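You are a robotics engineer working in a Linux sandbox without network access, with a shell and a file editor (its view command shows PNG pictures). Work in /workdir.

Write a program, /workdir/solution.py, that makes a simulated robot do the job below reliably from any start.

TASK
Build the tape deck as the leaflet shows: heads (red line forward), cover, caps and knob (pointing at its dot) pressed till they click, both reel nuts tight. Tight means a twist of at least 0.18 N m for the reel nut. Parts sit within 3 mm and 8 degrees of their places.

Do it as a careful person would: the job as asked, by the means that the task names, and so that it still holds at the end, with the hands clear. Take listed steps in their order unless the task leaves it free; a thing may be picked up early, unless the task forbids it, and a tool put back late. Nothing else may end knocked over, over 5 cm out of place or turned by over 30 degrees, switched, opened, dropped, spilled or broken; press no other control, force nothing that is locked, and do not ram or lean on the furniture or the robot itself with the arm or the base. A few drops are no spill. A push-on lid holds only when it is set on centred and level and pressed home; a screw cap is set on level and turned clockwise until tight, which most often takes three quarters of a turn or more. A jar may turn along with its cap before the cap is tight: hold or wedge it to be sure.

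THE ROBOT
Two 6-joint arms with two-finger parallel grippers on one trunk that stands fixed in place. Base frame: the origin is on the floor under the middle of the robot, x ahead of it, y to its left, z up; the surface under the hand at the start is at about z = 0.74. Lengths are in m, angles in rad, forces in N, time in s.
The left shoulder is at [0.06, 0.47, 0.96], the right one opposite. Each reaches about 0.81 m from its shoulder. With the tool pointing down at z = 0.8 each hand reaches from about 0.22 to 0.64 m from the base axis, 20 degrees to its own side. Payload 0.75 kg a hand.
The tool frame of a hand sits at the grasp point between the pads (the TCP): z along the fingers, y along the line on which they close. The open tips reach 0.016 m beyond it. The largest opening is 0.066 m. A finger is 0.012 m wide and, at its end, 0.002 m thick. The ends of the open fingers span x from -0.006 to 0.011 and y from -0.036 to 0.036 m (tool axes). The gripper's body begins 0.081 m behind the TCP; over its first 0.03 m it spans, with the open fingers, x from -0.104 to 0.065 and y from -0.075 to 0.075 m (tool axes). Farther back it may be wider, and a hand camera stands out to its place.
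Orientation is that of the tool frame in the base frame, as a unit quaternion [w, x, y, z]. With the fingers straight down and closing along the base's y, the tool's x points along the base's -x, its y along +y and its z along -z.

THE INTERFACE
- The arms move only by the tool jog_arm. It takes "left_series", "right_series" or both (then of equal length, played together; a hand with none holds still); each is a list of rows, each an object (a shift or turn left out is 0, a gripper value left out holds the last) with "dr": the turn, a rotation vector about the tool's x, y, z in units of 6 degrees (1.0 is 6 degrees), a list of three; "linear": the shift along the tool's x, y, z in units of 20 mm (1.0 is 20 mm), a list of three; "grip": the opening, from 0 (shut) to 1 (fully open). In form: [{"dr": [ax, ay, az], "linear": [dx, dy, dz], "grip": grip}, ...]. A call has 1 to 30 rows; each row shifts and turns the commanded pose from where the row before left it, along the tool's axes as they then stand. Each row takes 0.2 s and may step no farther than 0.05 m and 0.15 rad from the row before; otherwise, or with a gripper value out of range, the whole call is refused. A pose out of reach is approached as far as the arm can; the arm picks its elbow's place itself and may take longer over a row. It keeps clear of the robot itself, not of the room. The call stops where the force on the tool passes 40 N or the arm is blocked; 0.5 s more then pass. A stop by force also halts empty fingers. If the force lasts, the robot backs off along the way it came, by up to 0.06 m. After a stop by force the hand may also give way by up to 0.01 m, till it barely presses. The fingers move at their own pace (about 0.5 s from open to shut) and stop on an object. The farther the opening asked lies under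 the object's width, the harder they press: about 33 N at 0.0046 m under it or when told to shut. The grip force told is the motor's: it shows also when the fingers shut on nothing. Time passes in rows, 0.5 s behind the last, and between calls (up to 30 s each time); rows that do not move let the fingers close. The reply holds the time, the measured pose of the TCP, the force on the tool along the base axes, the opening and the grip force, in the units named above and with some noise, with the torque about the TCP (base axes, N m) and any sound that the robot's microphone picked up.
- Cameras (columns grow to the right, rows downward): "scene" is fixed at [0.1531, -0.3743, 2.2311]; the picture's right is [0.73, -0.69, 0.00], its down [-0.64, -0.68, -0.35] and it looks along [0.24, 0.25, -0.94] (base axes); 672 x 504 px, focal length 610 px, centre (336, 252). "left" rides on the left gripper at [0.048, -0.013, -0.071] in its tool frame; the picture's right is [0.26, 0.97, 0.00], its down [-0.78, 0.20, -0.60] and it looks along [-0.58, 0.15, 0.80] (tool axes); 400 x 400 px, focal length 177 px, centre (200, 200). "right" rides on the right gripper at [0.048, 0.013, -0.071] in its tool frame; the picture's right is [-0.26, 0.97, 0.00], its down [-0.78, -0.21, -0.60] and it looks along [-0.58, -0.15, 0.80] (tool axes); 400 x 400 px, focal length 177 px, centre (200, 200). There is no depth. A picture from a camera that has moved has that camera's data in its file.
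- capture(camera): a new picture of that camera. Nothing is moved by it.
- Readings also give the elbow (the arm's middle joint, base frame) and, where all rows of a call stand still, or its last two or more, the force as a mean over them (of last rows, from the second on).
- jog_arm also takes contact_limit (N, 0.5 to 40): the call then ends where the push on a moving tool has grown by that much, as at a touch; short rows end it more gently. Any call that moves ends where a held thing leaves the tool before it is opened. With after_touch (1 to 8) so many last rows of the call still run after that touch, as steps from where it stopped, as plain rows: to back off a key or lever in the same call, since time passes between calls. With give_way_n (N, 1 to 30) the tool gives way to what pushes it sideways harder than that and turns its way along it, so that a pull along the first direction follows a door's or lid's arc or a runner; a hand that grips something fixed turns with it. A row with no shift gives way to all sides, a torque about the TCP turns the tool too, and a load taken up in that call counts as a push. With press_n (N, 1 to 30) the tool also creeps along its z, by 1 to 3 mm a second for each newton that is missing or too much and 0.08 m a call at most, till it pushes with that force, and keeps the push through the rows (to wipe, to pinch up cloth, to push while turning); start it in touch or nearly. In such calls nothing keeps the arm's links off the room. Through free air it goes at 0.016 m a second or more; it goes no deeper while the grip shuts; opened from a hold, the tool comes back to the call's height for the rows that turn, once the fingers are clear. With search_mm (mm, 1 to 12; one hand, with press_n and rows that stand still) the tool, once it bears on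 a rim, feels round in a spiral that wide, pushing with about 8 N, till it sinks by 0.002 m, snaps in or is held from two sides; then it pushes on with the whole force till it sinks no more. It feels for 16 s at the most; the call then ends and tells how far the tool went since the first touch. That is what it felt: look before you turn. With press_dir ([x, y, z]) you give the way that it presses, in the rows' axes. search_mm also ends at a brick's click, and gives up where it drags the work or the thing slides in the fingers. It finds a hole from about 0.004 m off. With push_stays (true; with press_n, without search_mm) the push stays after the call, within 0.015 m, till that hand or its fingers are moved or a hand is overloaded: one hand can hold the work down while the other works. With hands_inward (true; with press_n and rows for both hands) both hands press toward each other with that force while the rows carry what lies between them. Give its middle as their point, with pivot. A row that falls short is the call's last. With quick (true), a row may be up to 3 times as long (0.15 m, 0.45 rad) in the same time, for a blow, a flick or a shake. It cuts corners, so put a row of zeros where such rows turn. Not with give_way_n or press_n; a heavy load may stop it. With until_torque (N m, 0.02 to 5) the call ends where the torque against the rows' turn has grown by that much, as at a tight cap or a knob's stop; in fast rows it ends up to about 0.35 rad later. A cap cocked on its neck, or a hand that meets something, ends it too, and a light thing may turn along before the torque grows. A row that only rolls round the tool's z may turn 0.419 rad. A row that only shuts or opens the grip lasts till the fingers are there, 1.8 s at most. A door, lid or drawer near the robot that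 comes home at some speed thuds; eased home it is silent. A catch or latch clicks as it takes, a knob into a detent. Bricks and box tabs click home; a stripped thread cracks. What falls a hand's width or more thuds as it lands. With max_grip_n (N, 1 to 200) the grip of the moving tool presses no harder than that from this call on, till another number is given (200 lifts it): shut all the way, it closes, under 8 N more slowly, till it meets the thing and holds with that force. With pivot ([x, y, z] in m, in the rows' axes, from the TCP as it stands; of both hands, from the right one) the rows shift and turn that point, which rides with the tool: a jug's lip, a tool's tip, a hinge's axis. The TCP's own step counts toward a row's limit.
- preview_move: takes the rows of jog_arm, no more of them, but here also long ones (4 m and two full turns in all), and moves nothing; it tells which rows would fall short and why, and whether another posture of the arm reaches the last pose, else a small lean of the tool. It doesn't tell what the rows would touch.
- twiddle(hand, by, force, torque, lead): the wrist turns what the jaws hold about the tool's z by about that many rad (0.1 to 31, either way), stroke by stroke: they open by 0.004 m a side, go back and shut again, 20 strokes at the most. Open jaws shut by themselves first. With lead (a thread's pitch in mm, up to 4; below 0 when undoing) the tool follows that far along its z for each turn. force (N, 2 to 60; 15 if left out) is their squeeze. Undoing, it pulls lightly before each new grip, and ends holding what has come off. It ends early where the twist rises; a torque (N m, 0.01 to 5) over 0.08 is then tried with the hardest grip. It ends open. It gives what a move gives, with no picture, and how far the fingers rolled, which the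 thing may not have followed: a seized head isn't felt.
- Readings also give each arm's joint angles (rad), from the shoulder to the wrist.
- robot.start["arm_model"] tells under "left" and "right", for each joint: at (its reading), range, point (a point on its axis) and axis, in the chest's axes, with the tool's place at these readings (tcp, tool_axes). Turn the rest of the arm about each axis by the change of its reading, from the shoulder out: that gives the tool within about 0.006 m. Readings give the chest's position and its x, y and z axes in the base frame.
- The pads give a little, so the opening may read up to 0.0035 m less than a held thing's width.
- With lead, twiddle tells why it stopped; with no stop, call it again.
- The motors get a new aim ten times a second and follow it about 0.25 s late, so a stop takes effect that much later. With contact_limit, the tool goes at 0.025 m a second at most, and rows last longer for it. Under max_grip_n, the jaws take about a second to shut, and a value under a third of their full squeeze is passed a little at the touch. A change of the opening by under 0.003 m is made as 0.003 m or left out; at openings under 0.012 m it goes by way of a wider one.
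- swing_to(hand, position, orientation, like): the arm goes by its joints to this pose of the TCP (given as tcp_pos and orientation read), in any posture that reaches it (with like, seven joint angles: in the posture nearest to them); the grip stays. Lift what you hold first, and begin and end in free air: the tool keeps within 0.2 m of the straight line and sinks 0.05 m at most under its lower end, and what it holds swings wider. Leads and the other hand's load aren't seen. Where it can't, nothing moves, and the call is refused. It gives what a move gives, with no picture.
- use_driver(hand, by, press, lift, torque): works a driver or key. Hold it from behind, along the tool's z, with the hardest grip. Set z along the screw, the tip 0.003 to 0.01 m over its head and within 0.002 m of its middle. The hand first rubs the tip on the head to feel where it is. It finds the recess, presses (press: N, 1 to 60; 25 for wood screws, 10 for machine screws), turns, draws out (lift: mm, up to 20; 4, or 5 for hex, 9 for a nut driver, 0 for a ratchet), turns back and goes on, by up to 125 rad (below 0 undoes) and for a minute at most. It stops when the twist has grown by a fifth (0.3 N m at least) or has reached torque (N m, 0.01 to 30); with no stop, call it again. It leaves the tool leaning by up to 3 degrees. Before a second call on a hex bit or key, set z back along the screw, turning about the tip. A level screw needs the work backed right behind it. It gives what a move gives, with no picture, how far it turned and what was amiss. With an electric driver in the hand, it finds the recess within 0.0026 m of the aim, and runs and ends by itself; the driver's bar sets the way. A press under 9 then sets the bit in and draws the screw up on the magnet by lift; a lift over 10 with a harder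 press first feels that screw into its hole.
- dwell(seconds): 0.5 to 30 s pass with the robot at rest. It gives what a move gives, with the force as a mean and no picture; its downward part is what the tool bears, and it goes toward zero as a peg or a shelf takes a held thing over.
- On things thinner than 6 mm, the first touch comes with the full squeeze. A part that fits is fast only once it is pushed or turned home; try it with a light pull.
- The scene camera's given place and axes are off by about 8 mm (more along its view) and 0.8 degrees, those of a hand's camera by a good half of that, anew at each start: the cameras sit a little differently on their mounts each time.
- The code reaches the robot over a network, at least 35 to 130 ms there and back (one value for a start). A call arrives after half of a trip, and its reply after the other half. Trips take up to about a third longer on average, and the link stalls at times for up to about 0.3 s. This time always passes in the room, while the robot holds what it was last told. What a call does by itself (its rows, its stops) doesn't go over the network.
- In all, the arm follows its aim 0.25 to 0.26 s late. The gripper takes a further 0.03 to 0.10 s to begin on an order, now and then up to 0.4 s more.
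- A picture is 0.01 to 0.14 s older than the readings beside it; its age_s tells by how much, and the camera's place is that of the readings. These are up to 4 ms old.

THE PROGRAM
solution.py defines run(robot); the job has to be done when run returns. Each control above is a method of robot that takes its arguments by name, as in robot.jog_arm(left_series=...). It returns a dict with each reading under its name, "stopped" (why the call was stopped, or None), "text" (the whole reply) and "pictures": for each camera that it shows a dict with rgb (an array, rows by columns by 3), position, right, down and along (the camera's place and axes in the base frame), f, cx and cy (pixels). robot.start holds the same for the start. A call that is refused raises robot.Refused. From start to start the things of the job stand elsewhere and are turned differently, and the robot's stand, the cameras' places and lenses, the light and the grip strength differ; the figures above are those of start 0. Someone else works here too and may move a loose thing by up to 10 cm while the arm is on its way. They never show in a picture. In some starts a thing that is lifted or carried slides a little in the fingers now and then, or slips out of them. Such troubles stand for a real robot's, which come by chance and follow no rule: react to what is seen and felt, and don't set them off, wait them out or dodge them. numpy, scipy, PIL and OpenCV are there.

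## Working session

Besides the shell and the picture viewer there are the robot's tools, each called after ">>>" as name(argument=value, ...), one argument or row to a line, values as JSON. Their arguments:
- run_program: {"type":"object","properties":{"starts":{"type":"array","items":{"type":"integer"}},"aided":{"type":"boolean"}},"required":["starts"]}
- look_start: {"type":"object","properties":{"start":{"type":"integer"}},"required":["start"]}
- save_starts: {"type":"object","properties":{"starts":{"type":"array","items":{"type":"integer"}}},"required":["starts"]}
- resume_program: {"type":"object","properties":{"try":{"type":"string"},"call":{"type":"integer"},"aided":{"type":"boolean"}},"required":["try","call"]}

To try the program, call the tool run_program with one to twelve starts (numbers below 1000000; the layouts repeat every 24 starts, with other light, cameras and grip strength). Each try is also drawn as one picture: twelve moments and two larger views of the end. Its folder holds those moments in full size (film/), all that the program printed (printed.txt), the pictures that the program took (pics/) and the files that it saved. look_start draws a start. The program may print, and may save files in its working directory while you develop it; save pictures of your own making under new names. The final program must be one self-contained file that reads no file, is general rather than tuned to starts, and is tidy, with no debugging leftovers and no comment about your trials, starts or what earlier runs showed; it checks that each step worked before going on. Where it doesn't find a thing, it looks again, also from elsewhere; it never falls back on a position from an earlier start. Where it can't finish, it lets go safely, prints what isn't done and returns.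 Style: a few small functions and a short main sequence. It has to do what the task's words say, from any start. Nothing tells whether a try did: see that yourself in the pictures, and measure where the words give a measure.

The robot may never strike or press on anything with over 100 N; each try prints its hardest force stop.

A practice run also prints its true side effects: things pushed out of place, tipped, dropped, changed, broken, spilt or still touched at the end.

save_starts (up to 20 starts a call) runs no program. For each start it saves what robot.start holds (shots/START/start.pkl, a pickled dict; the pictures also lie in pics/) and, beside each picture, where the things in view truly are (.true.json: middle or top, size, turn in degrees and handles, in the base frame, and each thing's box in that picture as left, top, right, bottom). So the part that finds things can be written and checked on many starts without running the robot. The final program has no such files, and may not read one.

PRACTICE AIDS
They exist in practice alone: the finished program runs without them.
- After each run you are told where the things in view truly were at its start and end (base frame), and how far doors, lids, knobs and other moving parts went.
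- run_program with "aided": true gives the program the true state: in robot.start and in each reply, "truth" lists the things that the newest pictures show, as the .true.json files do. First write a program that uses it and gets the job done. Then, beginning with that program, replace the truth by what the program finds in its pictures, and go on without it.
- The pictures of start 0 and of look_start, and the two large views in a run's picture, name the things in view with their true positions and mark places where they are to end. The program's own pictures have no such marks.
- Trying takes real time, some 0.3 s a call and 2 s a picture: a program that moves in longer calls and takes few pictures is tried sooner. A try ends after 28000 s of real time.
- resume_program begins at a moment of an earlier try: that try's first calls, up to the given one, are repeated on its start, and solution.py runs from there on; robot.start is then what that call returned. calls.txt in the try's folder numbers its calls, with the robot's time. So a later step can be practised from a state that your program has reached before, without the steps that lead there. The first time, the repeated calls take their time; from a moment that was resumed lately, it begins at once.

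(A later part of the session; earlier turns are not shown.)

```bash
cd /workdir && cat src/a_base.py src/b_room.py src/c_arm.py
```

```text
"""Builds the tape deck with two arms, guided by their hand cameras.

All places are kept in the deck's frame: origin in the middle of its top plate, x to the back, y to the left, z up.
"""
from contextlib import suppress

import cv2
import numpy as np
from numpy.linalg import inv, norm
from scipy.spatial.transform import Rotation

cv2.setNumThreads(1)
MM, DEG = 1e-3, np.pi / 180
EX, EY, EZ = np.eye(3)
RANDOM = np.random.default_rng(0)


class Trouble(Exception):
    """A step did not work out."""


# ---------------------------------------------------------------- poses

def frame(R=np.eye(3), p=(0, 0, 0)):
    """Pose matrix (or a stack of them) from rotation and position."""
    R, p = np.asarray(R), np.asarray(p)
    M = np.zeros(np.broadcast_shapes(R.shape[:-2], p.shape[:-1]) + (4, 4))
    M[..., :3, :3], M[..., :3, 3], M[..., 3, 3] = R, p, 1
    return M


def turn(axis, angle):
    """Pose (or a stack of them) turned about a unit axis."""
    K, a = np.cross(np.eye(3), axis), np.asarray(angle, float)[..., None, None]
    return frame(np.eye(3) + np.sin(a) * K + (1 - np.cos(a)) * (K @ K))


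def shift(x=0., y=0., z=0.):
    return frame(p=np.stack(np.broadcast_arrays(x, y, z), -1))


def twist(x):
    """Pose from a shift and a rotation vector."""
    return frame(cv2.Rodrigues(np.array(x[3:6], float))[0], x[:3])


def untwist(M):
    return np.r_[M[:3, 3], Rotation.from_matrix(M[:3, :3]).as_rotvec()]


def place(M, points):
    return np.asarray(points) @ np.swapaxes(M[..., :3, :3], -1, -2) + (M[..., None, :3, 3] if M.ndim > 2 else M[:3, 3])


def unit(v):
    return v / (norm(v, axis=-1, keepdims=True) + 1e-12)


def angle_between(a, b):
    return np.arccos(np.clip((unit(a) * unit(b)).sum(-1), -1, 1))


def ramp(x, zero, one):
    return np.clip((x - zero) / (one - zero), 0, 1)


def grid(*axes):
    """All combinations of the axes' values, one flat array for each axis."""
    return [g.ravel() for g in np.meshgrid(*axes, indexing='ij')]


def slopes(function, x, step=1e-5):
    """Value and Jacobian of a vector function."""
    y = function(x)
    return y, np.stack([(function(x + d) - y) / step for d in np.eye(len(x)) * step], -1)


# ---------------------------------------------------------------- kinematics (shoulder frame, right arm's signs)

ELBOW, FOREARM, HAND = np.array([.0595, 0, .3]), .3, .2
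LOW = np.array([-1.6, -1.7, .25, -2.97, -1.65, -2.97])
HIGH = np.array([1.6, 1.17, 2.85, 2.97, 1.65, 2.97])


def links(q):
    """Poses of elbow and tool."""
    q = np.moveaxis(q, -1, 0)
    elbow = turn(EZ, q[0]) @ turn(EY, q[1]) @ frame(p=ELBOW)
    wrist = elbow @ turn(EY, q[2]) @ shift(z=FOREARM)
    return elbow, wrist @ turn(EZ, q[3]) @ turn(EY, q[4]) @ turn(EZ, q[5]) @ shift(z=HAND)


def strain(q):
    """Cost of a posture: a stretched elbow, a straight wrist or a joint near its limit."""
    cost = (2 * ramp(q[..., 2], .8, .3) + 2 * ramp(abs(q[..., 4]), .35, .1)
            + ramp(np.minimum(q - LOW, HIGH - q).min(-1), .2, 0))
    return np.nan_to_num(cost, nan=np.inf)


def forward(q):
    return links(q)[1]


def inverse(M):
    """Joint angles for both wrist postures, shape (..., 2, 6); NaN where out of reach."""
    w = M[..., :3, 3] - HAND * M[..., :3, 2]
    upper, bend = norm(ELBOW), np.arctan2(ELBOW[0], ELBOW[2])
    cos = ((w * w).sum(-1) - upper ** 2 - FOREARM ** 2) / (2 * upper * FOREARM)
    e = np.arccos(np.where(abs(cos) <= 1, cos, np.nan))
    q1, q3 = np.arctan2(w[..., 1], w[..., 0]), e + bend
    q2 = (np.arctan2(norm(w[..., :2], axis=-1), w[..., 2]) - bend
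          - np.arctan2(FOREARM * np.sin(e), upper + FOREARM * np.cos(e)))
    W = turn(EY, -q2 - q3) @ turn(EZ, -q1) @ M
    return np.stack([np.stack([q1, q2, q3, np.arctan2(s * W[..., 1, 2], s * W[..., 0, 2]),
                               s * np.arccos(np.clip(W[..., 2, 2], -1, 1)),
                               np.arctan2(s * W[..., 2, 1], -s * W[..., 2, 0])], -1) for s in (1, -1)], -2)


# ---------------------------------------------------------------- the deck, the gripper and room to move

PLATE = np.array([134.6, 161.7]) * MM
TABLE, TABLE_EDGE = -74.5 * MM, -235 * MM
GUIDE_POSTS, PINCH_POST, CAPSTAN = [(-40, 138), (-40, -138)], (-92, -94), (-69, -94)
SPINDLES, KNOB_SHAFT, SOCKETS = [(58, 80), (58, -80)], (-103, 124.5), [(-68, 49), (-68, 12), (-68, -25)]
OPEN, TIP, TIP_MIDDLE = 66 * MM, 15.5 * MM, 3 * MM


def box_points(xs, ys, zs, step=1000):
    """Points on the faces of a box given in mm."""
    axes = [np.linspace(a, b, int(np.ceil((b - a) / s)) + 1) for (a, b), s in zip((xs, ys, zs), np.broadcast_to(step, 3))]
    P = np.stack(grid(*axes), -1)
    return P[((P == P.min(0)) | (P == P.max(0))).any(1)] * MM


def finger_points(width):
    """Points on both fingers at an opening, shape (2, n, 3)."""
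    z = np.array([15.5, 12, 8, 3, -3, -10, -18, -27, -37, -50, -64])
    back = np.minimum(15.5 - z, 67)
    low, high, inner, outer = -2 - .38 * back, 8 + .3 * back, .08 * back, 2 + .39 * back
    P = np.concatenate([np.c_[low + a * (high - low), width / 2 / MM + y, z] for a in (0, .3, .7, 1) for y in (inner, outer)])
    return np.stack([P, P * [1, -1, 1]]) * MM


BODY = np.concatenate([box_points((-18, 18), (-75, 75), (-100, -76), (18, 14, 24)),
                       box_points((40, 65), (-28, 28), (-100, -80), (13, 14, 20)),
                       box_points((-35, 25), (-25, 25), (-220, -110), (60, 25, 28)),
                       place(shift(-.106, 0, -.099) @ turn(EY, 25 * DEG), box_points((0, 66), (-25, 25), (-25, 0), (17, 13, 25)))])
HULL = np.r_[BODY[::3], box_points((-35, 25), (-25, 25), (-230, -220)), finger_points(OPEN)[:, [11, 18, 20, 77, 84, 86]].reshape(-1, 3)]


def clear_of_self(tools):
    """Whether the gripper keeps off the arm's own column and platform, for tool poses in the shoulder's frame."""
    P = place(tools, HULL)
    column = norm(np.maximum(P, [-9, -9, -.03]) + [0, 0, .03], axis=-1)
    platform = norm(np.maximum(P[..., ::2] - [.11, -.13], 0), axis=-1)
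    return ((column > .11) & (platform > .014)).all(-1)


class Room:
    """Height maps of all that the gripper must keep off."""
    CELL, HALF = 1.5 * MM, np.array([.6, .85])

    def __init__(self, solids, roofs=()):
        """Solids are point sets, taken as their outlines from above at their greatest height; roofs have room below."""
        self.roofs, heights = roofs, np.full(np.int32(2 * self.HALF / self.CELL), TABLE, np.float32)
        for points in sorted(solids, key=lambda P: P[:, 2].max()):
            outline = cv2.convexHull(np.int32(((points[:, :2] + self.HALF) / self.CELL)[:, ::-1] * 16 - 8))
            cv2.fillConvexPoly(heights, outline, float(points[:, 2].max()), cv2.LINE_8, 4)
        self.maps = {k: cv2.dilate(heights, np.ones((2 * k + 1,) * 2)) for k in (0, 1, 2, 6)}

    def above(self, points, margin):
        """Height of points over what lies within a margin of so many cells."""
        i = np.int32(np.clip((points[..., :2] + self.HALF) / self.CELL, 0, np.array(self.maps[0].shape) - 1))
        free = points[..., 2] - self.maps[margin][i[..., 0], i[..., 1]]
        for middle, radius, half in self.roofs:
            under = ((points[..., :2] - middle[:2]) ** 2).sum(-1) < (radius + margin * self.CELL) ** 2
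            free = np.where(under, np.minimum(free, abs(points[..., 2] - middle[2]) - half), free)
        return free

    def fingers(self, tools, width, margin=1):
        return self.above(place(tools, finger_points(width).reshape(-1, 3)), margin).min(-1)

    def body(self, tools, margin=2):
        return self.above(place(tools, BODY), margin).min(-1)

    def clearance(self, tools, width, load=None):
        """Least height of the gripper (and of the points it carries) over things, for each tool pose."""
        free = np.minimum(self.fingers(tools, width), self.body(tools))
        return free if load is None else np.minimum(free, self.above(place(tools, load), 1).min(-1))


def block(xs, ys, top):
    return box_points(xs, ys, (top - 1, top))


def disc(x, y, radius, top):
    a = np.arange(16) * np.pi / 8
    return np.c_[x + radius * np.cos(a), y + radius * np.sin(a), np.full(16, top)] * MM


DECK = ([block((-135, 135), (-170, 170), 0), block((-88, -48), (-46, 70), 10), disc(*CAPSTAN, 4, 25),
         disc(*KNOB_SHAFT, 3, 12)] + [disc(*p, 3, 33) for p in GUIDE_POSTS + [PINCH_POST]]
        + [disc(*p, 4, 37) for p in SPINDLES])

# ---------------------------------------------------------------- an arm with its camera

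PLAY = np.array([4, 9, 4, 2.5, 2.5, 2]) * MM        # how far each joint trails its aim by friction, rad
SLACK = np.array([15, 32, 15, 12, 12, 10]) * MM     # a step back that surely reverses each joint
SAG = np.array([0, 8.5, 0, 0, 0, 0]) * MM
TRAVEL_COST = np.array([1, 1, 1, .5, .5, .35])


def rows_between(A, B):
    """Rows of jog_arm that lead from pose A to pose B."""
    x = untwist(inv(A) @ B)
    n = int(max(norm(x[:3]) / .047, norm(x[3:]) / .145)) + 1
    return [{'linear': (twist(-x * i / n)[:3, :3] @ x[:3] / n / .02).tolist(), 'dr': (x[3:] / n / (6 * DEG)).tolist()}
            for i in range(n)]


class Arm:
    """Moves one arm. Its calibration holds base pose (6), joint offsets (6) and camera mounting (6)."""

    def __init__(self, robot, name):
        self.robot, self.name, self.side = robot, name, 1 if name == 'right' else -1
        self.signs = np.array([self.side, 1, 1, self.side, 1, self.side])
        self.shoulder = np.array([.06, -.47 * self.side, .96])
        self.lag, self.opening, self.load, self.clicked = np.zeros(6), OPEN, None, False
        self.read(robot.start)
        picture = robot.start['pictures'][name]
        axes = Rotation.from_matrix(np.array([picture[k] for k in ('right', 'down', 'along')]).T).as_matrix()
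        self.nominal_mount = inv(forward(self.q)) @ frame(axes, picture['position'] - self.shoulder)
        self.guess_deck(np.array([.49, -.11, .812]))

    def guess_deck(self, middle):
        """Starts the calibration afresh, with the deck about there in the robot's frame."""
        self.cal = np.r_[self.shoulder - middle, np.zeros(15)]
        self.doubt = np.diag(np.r_[.05, .05, .01, .003, .003, .05, 1e-4, [.05] * 5, [.005] * 3, [.008] * 3] ** 2)

    def read(self, reply):
        """Takes in a reply; the finely read places of tool and elbow sharpen the coarse joint angles."""
        self.reply, get = reply, lambda key: np.array(reply[f'{self.name}_{key}'])
        tool = frame(Rotation.from_quat(np.roll(get('orientation'), -1)).as_matrix(), get('tcp_pos') - self.shoulder)
        coarse = np.delete(get('joint angles'), 2) * self.signs

        def misfit(q):
            elbow, M = links(q)
            return np.r_[untwist(inv(tool) @ M) * [8, 8, 8, .7, .7, .7], q - coarse,
                         8 * (elbow[:3, 3] + self.shoulder - get('elbow'))]
        error, J = slopes(misfit, coarse)
        self.q = coarse - np.linalg.lstsq(J, error, rcond=None)[0]
        self.width = float(get('gripper_width'))
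        return reply

    def tool(self, q=None, cal=None):
        """True tool pose at the joint readings q."""
        q, cal = self.q if q is None else q, self.cal if cal is None else cal
        return twist(cal[:6]) @ forward(q + cal[6:12])

    def mount(self, cal=None):
        return self.nominal_mount @ twist((self.cal if cal is None else cal)[12:])

    def outlines(self):
        """Point sets that stand for this arm and its load in a Room."""
        elbow, wrist = place(twist(self.cal[:6]) @ links(self.q)[0], [0, 0, 0]), place(self.tool(), -HAND * EZ)
        forearm = np.concatenate([joint + circle(.06) + .05 * EZ for joint in (elbow, wrist)])
        return [forearm, place(self.tool(), HULL), place(self.tool(), self.load)]

    def solve(self, tools):
        """Joint readings, shape (..., 2, 6), that put the tool there; NaN beyond reach or limits."""
        q = inverse(inv(twist(self.cal[:6])) @ tools) - self.cal[6:12]
        q[~((q > LOW) & (q < HIGH)).all(-1)] = np.nan
        near = np.isfinite(q[..., 0]) & (tools[..., None, 0, 3] < self.cal[0] + .36)
        q[near] = np.where(clear_of_self(forward(q[near]))[:, None], q[near], np.nan)
        return q

    def nearest(self, tool, q=None):
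        """The joint readings for a tool pose that lie next to q."""
        q = self.q if q is None else q
        options = inverse(inv(twist(self.cal[:6])) @ tool) - self.cal[6:12]
        options = q + (options - q + np.pi) % (2 * np.pi) - np.pi
        best = options[np.argmin(np.nan_to_num(abs(options - q).sum(1), nan=99))]
        if not ((best > LOW - .07) & (best < HIGH + .05)).all():
            raise Trouble('a pose is out of reach')
        return best

    def jog(self, rows, **options):
        for i in range(0, len(rows), 30):
            reply = self.read(self.robot.jog_arm(**{self.name + '_series': rows[i:i + 30]}, **options))
            self.clicked |= 'snap' in reply['text']
            if 'now the measured' in reply['text'] or 'press_n' in options:
                self.lag = SAG
            if self.load is not None and self.width < .4 * self.opening:
                self.load = None
                raise Trouble('the part has slipped out of the fingers')
            if reply['stopped']:
                break
        return self.reply

    def follow(self, path, **options):
        """Leads the joints through a path, aiming ahead of it by their friction."""
        rows, last, aim = [], self.q, forward(self.q + self.lag - SAG)
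        for q in path:
            self.lag = np.clip(self.lag + 12 * np.sign(q - last) * np.maximum(abs(q - last) - 1e-3, 0), -PLAY, PLAY)
            last, before, aim = q, aim, forward(q + self.lag - SAG)
            rows += rows_between(before, aim)
        return self.jog(rows + [{}], **options)

    def line(self, goal, step=.02, **options):
        """Moves the tool straight to a pose."""
        start, path = self.tool(), [self.q]
        x = untwist(inv(start) @ goal)
        n = int(max(norm(x[:3]) / step, norm(x[3:]) / .12)) + 1
        for i in range(1, n + 1):
            path.append(self.nearest(start @ twist(x * i / n), path[-1]))
        return self.follow(path[1:], **options)

    def rise(self, height, **options):
        return self.line(shift(z=height) @ self.tool(), **options)

    def settle(self, goal, tolerance=.9 * MM, tries=5, point=(0, 0, TIP)):
        """Brings a point of the tool to where the goal pose has it, every joint's play taken up for going down."""
        target = self.nearest(goal)
        sinking = self.nearest(shift(z=-2 * MM) @ goal) - target
        way = np.where(sinking > 0, 1, -1)
        for attempt in range(tries):
            miss = place(goal, point) - place(self.tool(), point)
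            if attempt and norm(miss * [1, 1, .5]) < tolerance:
                return True
            share = 1 if attempt == 0 or norm(miss) > 3 * MM else .6
            before = self.q + self.lag - SAG
            self.lag = way * PLAY
            aim = self.q + share * (target - self.q) + self.lag - SAG
            poses = forward(np.array([before] + [aim - way * SLACK * k for k in (1, 1, .3, 0)]))
            self.jog([row for A, B in zip(poses, poses[1:]) for row in rows_between(A, B)] + [{}])
        return False

    def press(self, force, rows=2, **options):
        """Pushes straight down with a force."""
        self.jog([{}] * rows, press_n=force, press_dir=(-self.tool()[2, :3]).tolist(), **options)

    def route(self, goal, room):
        """A joint path to the goal, arched as much as it takes to clear the room."""
        t = np.linspace(0, 1, 60)[:, None]
        plain = [-size * np.eye(6)[joint] for size in (0, .06, .12, .2, .3, .45, .6) for joint in (1, 2)]
        wild = np.linspace(.1, 1, 400)[:, None] * RANDOM.normal([0, -.5, -.3, 0, 0, 0], [.3, .4, .6, .5, .7, .5], (400, 6))
        for arch in [*plain, *wild]:
            path = self.q + t * (goal - self.q) + arch * np.minimum(1, 5 * np.minimum(t, 1 - t))
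            free = room.clearance(self.tool(path), self.opening, self.load)
            wanted = np.minimum(.03, np.minimum(free[0] + t[:, 0] * .15, free[-1] + (1 - t[:, 0]) * .15) - .004)
            within = (path > np.minimum(LOW, self.q) - .08) & (path < np.maximum(HIGH, self.q) + .06)
            if (free > wanted).all() and within.all() and clear_of_self(forward(path[10:-10])).all():
                break
        else:
            raise Trouble('no free way')
        tools = forward(path)
        size = np.max([norm(np.diff(tools[:, :3, 3], axis=0), axis=1) / .04, abs(np.diff(path, axis=0)).max(1) / .2,
                       norm(np.diff(tools[:, :3, :3], axis=0), axis=(1, 2)) / .19], 0)
        gone = np.r_[0, np.cumsum(size + 1e-9)]
        marks = np.linspace(0, gone[-1], int(gone[-1]) + 2)[1:]
        return np.stack([np.interp(marks, gone, joint) for joint in path.T], 1)

    def travel(self, goal, room):
        for attempt in range(4):
            self.follow(self.route(goal, room))
            if abs(self.q - goal).max() < .08:
                return
        raise Trouble(f'the {self.name} arm does not get where it should')

    def park(self, room):
        goal = np.r_[-.25 * self.side, -.75, 1.9, self.q[3:]]
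        if abs(self.q - goal).max() > .1:
            self.travel(goal, room)

    def grip(self, width, **options):
        self.opening, self.load = min(width, OPEN), None
        if abs(self.width - self.opening) > MM:
            self.jog([{'grip': self.opening / OPEN}], **options)

    def aim_camera(self, target, distance, room, direction=-EZ, heading=None):
        """Joint readings that show the target above the fingertips, seen as nearly along direction as may be."""
        azimuth, slant, roll, extra = grid(np.arange(16) * np.pi / 8, np.arange(0, 61, 10) * DEG, np.arange(18) * np.pi / 9, [0, .04, .1])
        rays = turn(EZ, azimuth) @ turn(EY, np.pi - slant) @ turn(EZ, roll)
        tools = frame(p=target) @ rays @ shift(z=-distance - extra) @ turn(EX, -.25) @ inv(self.mount())
        q = self.solve(tools)
        beam = np.stack(grid([-.012, 0, .012], [-.012, 0, .012], np.arange(-.15, -.03, .008)), -1)
        hidden = (room.above(place(frame(p=target) @ rays[::54], beam), 0) < 0).reshape(-1, 9, len(beam) // 9).any(2).mean(1)
        cost = 6 * angle_between(rays[:, :3, 2], direction) + 30 * extra + 8 * np.repeat(hidden, 54)
        cost = cost[:, None] + .5 * abs(q - self.q) @ TRAVEL_COST + .7 * strain(q)
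        if heading is not None:
            cost += 3 * angle_between(-rays[:, :3, 1], np.array([np.cos(heading), np.sin(heading), 0]))[:, None]
        order = np.argsort(cost.ravel())[:np.isfinite(cost).sum()]
        for batch in np.array_split(order, 12):
            free = batch[room.clearance(tools[batch // 2], self.opening) > .025]
            if len(free):
                return q.reshape(-1, 6)[free[0]]
        raise Trouble('no view of that place')

    def snap(self):
        return Picture(self, self.robot.capture(camera=self.name)['pictures'][self.name])
```

```bash
cd /workdir && cat src/h_plan.py src/i_steps.py src/e_kinds.py
```

```text
# ---------------------------------------------------------------- choosing grasps

HOVER = 55 * MM
SPACE = np.array([5, 2.5]) * MM     # room left beside a part by the open fingers: as a rule, and at the least
REGRASP = 2.5
AT_TIP = shift(-TIP_MIDDLE, 0, -TIP)


class Grasps:
    """Tool poses in a part's frame, each with the width that it spans and its cost; at a rim they come from the side."""

    def __init__(self, frames, widths, costs=0., at_rim=False):
        self.frames, self.widths, self.costs, self.at_rim = frames, np.broadcast_to(widths, len(frames)), costs, at_rim


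def flank_grasps(kind):
    """Fingers on two flanks, pitched about the line on which they close, and reaching more or less far down."""
    shape = SHAPES[kind]
    spins = {'knob': np.arange(0, 360, 15), 'cover': [90, 270]}.get(kind, [0] if shape.is_round else [0, 90, 180, 270])
    spin, pitch, depth = grid(np.radians(spins), np.arange(-180, 180, 7.5 if shape.is_round else 10) * DEG, [-.3, .1, .4, .7])
    frames = turn(EZ, spin) @ turn(EY, np.pi + pitch) @ shift(z=depth * min(shape.size[2] / 2, .01)) @ AT_TIP
    if kind == 'cover':
        frames = shift(z=14 * MM) @ frames
    return Grasps(frames, shape.size[0] if shape.is_round else abs(frames[:, :3, 1]) @ shape.size, .7 - depth)


def rim_grasps(slopes):
    """A reel's rim between the fingers, which slope down towards its hub."""
    slope, side = grid(np.radians(slopes), [np.pi / 2, -np.pi / 2])
    width = 12 * MM * (1 + np.sin(slope)) / np.cos(slope)
    frames = (shift(-63.5 * MM, 0, -6 * MM) @ turn(EY, np.pi / 2 + slope) @ shift(-width / 2, 0, 12 * MM)
              @ turn(EZ, side) @ AT_TIP)
    return Grasps(frames, width, 3 * abs(slope), True)


def reel_holds():
    """How the fingers hold a reel over its spindle: sloping a little, the hub drooping below them."""
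    grasps = rim_grasps([3])
    grasps.frames = shift(z=6 * MM) @ grasps.frames
    return grasps


def fingertip_pushes(shape):
    """The shut fingers with their lowest corner on the middle of a part's top."""
    pitch = np.arange(-45, 46, 7.5) * DEG
    return Grasps(shift(z=shape.size[2] / 2 + 3 * MM) @ turn(EY, np.pi + pitch) @ shift(x=4 * MM * np.sign(pitch)) @ AT_TIP, 0.)


def alike(kind, pose):
    """All poses in which the part looks and works the same."""
    if not SHAPES[kind].is_round or kind == 'knob':
        return pose[None]
    level = pose @ turn(EZ, np.arctan2(pose[2, 1], pose[2, 0]))
    return level @ (turn(EZ, np.arange(72) * 5 * DEG) if kind in REELS else YAWS)


class Reaches:
    """How the arm can get at a part in each of some poses with each of some grasps."""

    def __init__(self, arm, poses, grasps, room, load=None):
        """With load (the part's hull) the hand may also come and go slantwise, along its fingers."""
        self.arm, self.grasps, self.poses, self.room = arm, grasps, poses, room
        size = len(poses), len(grasps.frames)
        self.cost, self.q = np.full(size, np.inf), np.zeros(size + (6,))
        self.way, self.space = np.zeros(size + (3,)), np.zeros(size)
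        rises = np.einsum('pi,gij->pgj', poses[:, 2, :3], grasps.frames[:, :3, :3])
        p, g = np.nonzero((rises[..., 2] < -.42) & (abs(rises[..., 1]) < .55) | grasps.at_rim)
        if not grasps.at_rim:
            self.consider(p, g, False, load)
        if grasps.at_rim or load is not None:
            self.consider(p, g, True, load)

    def posture(self, tools, ways):
        """The better wrist posture for each tool pose and the way to it, with its cost."""
        q = self.arm.solve(tools)
        cost = strain(q)
        for way in [ways, EZ][:1 + self.grasps.at_rim]:
            over = self.arm.solve(frame(p=HOVER * way) @ tools)
            cost = np.maximum(cost, strain(over)) + np.where(abs(q - over).max(-1) < .7, 0, np.inf)
        return q[np.arange(len(q)), cost.argmin(1)], cost.min(1)

    def leeway(self, tools, ways, width, loads):
        """The space that the fingers have beside the part on their way; zero where something is in that way."""
        room, i, space = self.room, np.arange(len(tools)), np.zeros(len(tools))
        for height in (0, .01, .02, .035, HOVER):
            lift = frame(p=height * ways[i])
            free = room.fingers(lift @ tools[i], OPEN if height == HOVER else width + 2 * SPACE[1])
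            if height in (0, HOVER):
                free = np.minimum(free, room.clearance(lift @ tools[i], width))
            if loads is not None and height:
                free = np.minimum(free, room.above(place(lift, loads[i]), 0).min(-1))
            i = i[free > MM]
        roomy = np.min([room.fingers(frame(p=h * ways[i]) @ tools[i], width + 2 * SPACE[0], 2) for h in (0, .015)], 0) > MM
        space[i] = np.where(roomy, *SPACE)
        return space

    def consider(self, p, g, slantwise, load):
        tools = self.poses[p] @ self.grasps.frames[g]
        ways = -tools[:, :3, 2] if slantwise else np.broadcast_to(EZ, (len(p), 3))
        q, cost = self.posture(tools, ways)
        if not self.grasps.at_rim:
            gaze = angle_between(-tools[:, 2, :3], self.arm.mount()[:3, 2])
            cost += 2.4 * (1 + tools[:, 2, 2]) + 4 * abs(tools[:, 2, 1]) + .3 * gaze ** 2 + slantwise
        space = np.zeros(len(p))
        for width in np.unique(self.grasps.widths.round(4)):
            i = np.nonzero((cost < self.cost[p, g]) & (abs(self.grasps.widths[g] - width) < 1e-4))[0]
            space[i] = self.leeway(tools[i], ways[i], width, None if load is None else place(self.poses[p[i]], load))
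        cost += np.select([space == SPACE[0], space > 0], [0, 1.2], np.inf)
        cost[space > 0] += ramp(self.room.body(tools[space > 0], 6), .012, 0)
        i = cost < self.cost[p, g]
        self.cost[p[i], g[i]], self.q[p[i], g[i]], self.way[p[i], g[i]], self.space[p[i], g[i]] = cost[i], q[i], ways[i], space[i]

    def best(self, extra=0.):
        """The cheapest move, given what else each pose or grasp costs."""
        total = self.cost + extra
        return Move(self, np.unravel_index(total.argmin(), total.shape), total.min())


class Move:
    """One way for an arm to get at a part: the empty hand comes and goes along way, the full one along lift."""

    def __init__(self, reaches, index, cost):
        self.arm, self.cost, self.pose, self.q = reaches.arm, cost, reaches.poses[index[0]].copy(), reaches.q[index]
        self.grasp, self.width = reaches.grasps.frames[index[1]], reaches.grasps.widths[index[1]]
        self.way, self.opening = reaches.way[index], self.width + 2 * reaches.space[index]
        self.lift = EZ if reaches.grasps.at_rim else self.way

    def tool(self, offset=np.zeros(3)):
        return frame(p=offset) @ self.pose @ self.grasp


def cheapest(moves):
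    return min(moves, key=lambda move: move.cost)


def free_spots(part, room):
    """Free level places to put a part down: near where it is, on the deck, and in front of the deck."""
    radius = part.shape.size.max() / 2 + .004
    x, y = grid(np.arange(TABLE_EDGE + .025 + radius, .2, .01), np.arange(-.55, .56, .01))
    spots = np.c_[x, y, np.where(over_deck(np.c_[x, y]), 0, TABLE)]
    around = spots[:, None] + np.concatenate([circle(radius * k, 12) for k in (.01, .5, 1)])
    crowding = sum((room.above(spots[:, None] + circle(radius + r, 20), 6) < -MM).mean(1) for r in (.005, .02, .04))
    level = (abs(room.above(around, 2)) < MM).all(1)
    costs = [np.where(level, norm(spots[:, :2] - aim, axis=1) + .5 * crowding, np.inf)
             for aim in (part.middle[:2], (.03, 0), (-.16, 0))]
    return spots[np.unique([c.argmin() for c in costs])]


class Plan:
    """The cheapest ways to bring a part to its goal, putting it down between grasps where one grasp won't do."""

    def __init__(self, arms, part, step, room, whim=0.):
        """With whim, chance has a say among grasps that are nearly as good as the best."""
        self.arms, self.part, self.room, self.whim, self.stops = arms, part, room, whim, None
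        self.grasps = reel_holds() if part.kind in REELS else flank_grasps(part.kind)
        self.goals = [shift(z=h) @ alike(part.kind, step.goal) for h in step.releases]
        self.onward = {arm: self.to_goal(arm, self.grasps, self.goals[::2])[0] for arm in arms}

    def to_goal(self, arm, grasps, goals):
        """What it costs each grasp to end at the goal or just above it, and the best move of all."""
        options = [(Reaches(arm, poses, grasps, self.room), 250 * (poses[0, 2, 3] - goals[0][0, 2, 3])) for poses in goals]
        return np.min([r.cost.min(0) + extra for r, extra in options], 0), cheapest(r.best(extra) for r, extra in options)

    def add_stops(self):
        """Works out, for places to put the part down, what it costs to go on from them."""
        kind, yaws = self.part.kind, YAWS[::2]
        ways = rests(kind)
        ways = [ways[1], *ways[3:]] if kind.endswith('head') else ways[:1] + ways[2:3] * (kind in ('cap', 'reel nut', 'knob'))
        spots = free_spots(self.part, self.room)
        self.stops = np.concatenate([frame(p=spot) @ yaws @ way for spot in spots for way in ways])
        costs = {arm: Reaches(arm, self.stops, self.grasps, self.room).cost for arm in self.arms}
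        for _ in range(3):
            self.after = REGRASP + np.min([(costs[a] + self.grasps.costs + self.onward[a]).min(1) for a in self.arms], 0)
            if len(self.goals[0]) > 1:
                upright = self.after.reshape(-1, len(yaws))[::len(ways)]
                upright[:] = upright.min(1, keepdims=True)
            for arm in self.arms:
                self.onward[arm] = np.minimum(self.onward[arm], (costs[arm] + self.after[:, None]).min(0))

    def first_move(self):
        part = self.part
        grasps = rim_grasps([25, 29, 33, 38]) if self.grasps.at_rim else self.grasps
        loose = part.shape.hull if part.middle[2] < TRAY + 2 * MM and not grasps.at_rim else None
        reaches = [Reaches(arm, alike(part.kind, part.pose), grasps, self.room, loose) for arm in self.arms]
        chance = self.whim * RANDOM.random(reaches[0].cost.shape) ** .1
        while True:
            move = cheapest(r.best(grasps.costs + chance + np.resize(self.onward[r.arm], len(grasps.frames))) for r in reaches)
            if self.stops is not None or grasps.at_rim or move.cost < 2 + REGRASP:
                break
            self.add_stops()
        if np.isinf(move.cost):
            raise Trouble(f'no way to grasp the {part.kind}')
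        return move

    def to_stop(self, arm, held):
        if self.stops is None:
            self.add_stops()
        return cheapest(Reaches(arm, shift(z=h) @ self.stops, held, self.room).best(np.minimum(self.after, 30)[:, None] + 250 * h)
                        for h in (0, 1.5 * MM, 3 * MM))

    def next_move(self, move, finish=True):
        """Where to take the part that is held as in that move, and whether that is its goal."""
        held = Grasps(move.grasp[None], move.width, at_rim=self.grasps.at_rim)
        final = best = self.to_goal(move.arm, held, self.goals)[1]
        if not held.at_rim and (final.cost > 2 + REGRASP or self.stops is not None or not finish):
            best = cheapest([self.to_stop(move.arm, held)] + [final] * finish)
        if np.isinf(best.cost):
            raise Trouble(f'no place for the {self.part.kind}')
        return best, best is final


def screw_stroke(arms, pose, room):
    """The longest clockwise sweep round a nut, as the move that begins it and the joint angles along it."""
    grasps, options = flank_grasps('reel nut'), []
    poses = pose @ YAWS[::-1]
    for arm in arms:
        reaches = Reaches(arm, poses, grasps, room)
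        for first, g in np.argwhere(np.isfinite(reaches.cost)):
            turns = (first + np.arange(13)) % len(poses)
            q, cost = reaches.q[turns, g], reaches.cost[turns, g]
            steps = np.argmin(np.r_[np.isfinite(cost[1:]) & (abs(np.diff(q, axis=0)).max(1) < .45), False])
            if steps:
                options.append((cost[:steps + 1].mean() + grasps.costs[g] + 20 / steps, reaches, (first, g), steps))
    if not options:
        raise Trouble('no way to turn the nut')
    cost, reaches, index, steps = min(options, key=lambda option: option[0])
    return Move(reaches, index, cost), steps * 10 * DEG


# ---------------------------------------------------------------- the leaflet's steps

class Step:
    """A kind of part, the place of its middle, how far it slides into that place (all mm), and whether it clicks."""

    def __init__(self, kind, spot, height, slide, clicks=False):
        self.kind, self.goal, self.slide, self.clicks = kind, frame(p=np.r_[spot, height] * MM), slide * MM, clicks
        self.force = 20 if clicks else 4
        self.releases = np.array([0, 1.5, 3] if slide < 20 or clicks else [0, 2.5, 5, 7.5]) * MM


POSTS = GUIDE_POSTS + [PINCH_POST]
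NUT_TIGHT = 37 * MM
STEPS = ([Step(kind, socket, 20, 8, True) for kind, socket in zip(('erase head', 'record head', 'play head'), SOCKETS)]
         + [Step('cover', SOCKETS[1], 17.5, 30, True), Step('knob', KNOB_SHAFT, 10, 10.5, True)]
         + [Step('spacer', post, 5, 33) for post in POSTS]
         + [Step(kind, post, 17, 23) for kind, post in zip(('guide roller', 'guide roller', 'pinch roller'), POSTS)]
         + [Step('cap', post, 30.5, 9, True) for post in POSTS]
         + [Step('reel table', spindle, 8, 37) for spindle in SPINDLES]
         + [Step(kind, spindle, 22, 21) for kind, spindle in zip(REELS, SPINDLES)]
         + [Step('reel nut', spindle, 44, 2.5) for spindle in SPINDLES])


# ---------------------------------------------------------------- what the parts look like (sizes in mm)

def circle(radius, count=20):
    a = np.arange(count) * 2 * np.pi / count
    return np.c_[np.cos(a), np.sin(a), 0 * a] * radius


def rows(*columns):
    """Table whose columns are points, directions or numbers, repeated where only one is given."""
    columns = [np.atleast_2d(np.asarray(c, np.float32)) for c in columns]
    count = max(len(c) for c in columns)
    return np.hstack([np.broadcast_to(c, (count, c.shape[1])) for c in columns])


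class Shape:
    """Edges (point, piece, the two faces' normals, worth inside the outline) and painted spots (point, normal, area)."""

    def __init__(self, size, paint, is_round, mirror=False):
        """A mirror shows its paint only where it reflects what is above."""
        self.size, self.paint, self.is_round, self.mirror = np.array(size) * MM, paint, is_round, mirror
        self.edges, self.spots = np.zeros((0, 13), np.float32), {}
        half = np.array(size) / 2
        self.scale = np.sqrt(size[0] * size[1]) * MM
        if is_round:
            self.hull = np.r_[circle(half[0], 12) + half[2] * EZ, circle(half[0], 12) - half[2] * EZ] * MM
        else:
            self.hull = box_points(*np.c_[-half, half])

    def edge(self, points, pieces, one, other, worth=1.):
        self.edges = np.r_[self.edges, rows(points * MM, pieces * MM, one, other, worth)]
        return self

    def spot(self, paint, points, normal, area, neutral=.5):
        """Adds spots that count for a pose where the paint shows more than neutral, else against it."""
        points = np.atleast_2d(points)
        new = rows(points * MM, normal, area * MM ** 2 / len(points), neutral)
        self.spots[paint] = np.r_[self.spots.get(paint, new[:0]), new]
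        return self

    def ring(self, radius, z, normal, other, worth=1., count=20):
        around = circle(1, count)
        return self.edge(around * radius + z * EZ, np.cross(EZ, around) * radius * 2 * np.pi / count, normal, other, worth)

    def band(self, paint, inner, outer, z, normal, worth=1., neutral=.5, count=10):
        radii = np.sqrt(inner ** 2 + (outer ** 2 - inner ** 2) * np.array([.2, .65]))
        points = np.r_[circle(radii[0], count), place(turn(EZ, np.pi / count), circle(radii[1], count))] + z * EZ
        return self.spot(paint, points, normal, worth * np.pi * (outer ** 2 - inner ** 2), neutral)


def cylinder(diameter, height, paint, holes=(0, 0), hub=0, mirror=False):
    """A round part with holes of these diameters in top and bottom."""
    shape, r, around = Shape((diameter, diameter, height), paint, True, mirror), diameter / 2, circle(1)
    for up, hole in zip((EZ, -EZ), holes):
        z = up[2] * height / 2
        shape.ring(r, z, up, around, .7).band(paint, max(hole, hub) / 2 + .5, r, z, up)
        if hole:
            shape.ring(hole / 2, z, up, up, count=10).band('hole', 0, hole * .4, z, up, 3, .3, 2)
        if hub:
            shape.ring(hub / 2, z, up, up, count=10).band('brass', hole / 2 + 1, hub / 2, z, up, 2, count=5)
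        before, after = (place(turn(EZ, a), around) for a in (-np.pi / 20, np.pi / 20))
        shape.edge(around * r + z / 2 * EZ, EZ * height / 2, before, after, 0)
        shape.spot(paint, around[::2] * r + z / 2 * EZ, around[::2], np.pi * r * height)
    return shape


def cuboid(size, paint, bevel=0., mirror=False, count=5):
    shape, half = Shape(size, paint, False, mirror), np.array(size) / 2
    t = (np.arange(count)[:, None] + .5) / count * 2 - 1
    for a, b, c in (np.roll(np.eye(3), k, 0) for k in range(3)):
        for i, j in ((1, 1), (1, -1), (-1, 1), (-1, -1)):
            shape.edge((i * a + j * b + t * c) * (half - .3 * bevel), 2 * c * half / count, i * a, j * b, .5)
        u, v = np.array(grid([-.65, 0, .65], [-.65, 0, .65]))[..., None]
        for i in (1, -1):
            shape.spot(paint, (u * a + v * b + i * c) * half, i * c, 4 * (a @ half) * (b @ half))
    return shape


def painted_line(shape, paint, start, end, normal, worth):
    """A thin line that stands out from what is beside it."""
    points = np.linspace(start, end, 6)
    beside = 3.5 * unit(np.cross(normal, np.subtract(end, start)))
    shape.spot(paint, points, normal, worth, .15)
    return shape.spot(paint, np.r_[points + beside, points - beside], normal, -worth, 0)


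def head(paint, mirror=False):
    shape = cuboid((22, 20, 20), paint, 2, mirror)
    painted_line(shape, 'red', (-10, 0, 10), (-2, 0, 10), EZ, 200)
    painted_line(shape, 'red', (-11, 0, -7), (-11, 0, 9), -EX, 300)
    plug = cuboid((8, 12, 8), 'green').spots['green']
    shape.spot('green', plug[:, :3] / MM - 14 * EZ, plug[:, 3:6], 1000, 0)
    shape.hull = np.r_[shape.hull, box_points((-4, 4), (-6, 6), (-18, -17))]
    return shape


def knob():
    shape = painted_line(cylinder(25, 17, 'black', (0, 5)), 'white', (2, 0, 8.5), (12, 0, 8.5), EZ, 300)
    return painted_line(shape, 'white', (12.5, 0, -1), (12.5, 0, 8), EX, 100)


def cover():
    """A box that is open below and at the front."""
    shape = cuboid((48, 124.5, 35), 'teal', count=8)
    front = shape.edges[:, 0] < -23 * MM
    shape.edges[front & (shape.edges[:, 2] < -17 * MM), :3] += [0, 0, 31.5 * MM]
    spots = shape.spots['teal']
    spots[spots[:, 3] < -.5, 6:] *= [-.5, 1]
    return shape


def reel(paint):
    shape = Shape((127, 127, 12), paint, True)
    for up in (EZ, -EZ):
        z = 6 * up[2]
        shape.ring(63.7, z, up, circle(1, 40), count=40).ring(3.4, z, up, up, count=10)
        shape.band(paint, 53, 63, z, up, 2, count=20).band(paint, 6, 18, z, up, 2)
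    return shape


SHAPES = {
    'full reel': reel('steel'), 'empty reel': reel('blue'), 'cover': cover(),
    'reel table': cylinder(49.3, 16, 'black', (8, 8)), 'reel nut': cylinder(28, 18, 'red', (0, 8)),
    'cap': cylinder(15.6, 13, 'green', (0, 5)), 'guide roller': cylinder(26.6, 14, 'steel', (5.4, 5.4), mirror=True),
    'pinch roller': cylinder(31.4, 14, 'black', (4.6, 4.6), 15.3), 'spacer': cylinder(16.3, 10, 'brass', (4.6, 4.6), mirror=True),
    'knob': knob(),
    'erase head': head('black'), 'record head': head('brass', True), 'play head': head('steel'),
    'left tray': cuboid((119, 189, 12), 'pine', count=8), 'right tray': cuboid((119, 209, 12), 'pine', count=8),
    'leaflet': cuboid((297, 420, 1), 'steel', count=12), 'stand': cylinder(72, 36, 'pine')}
```

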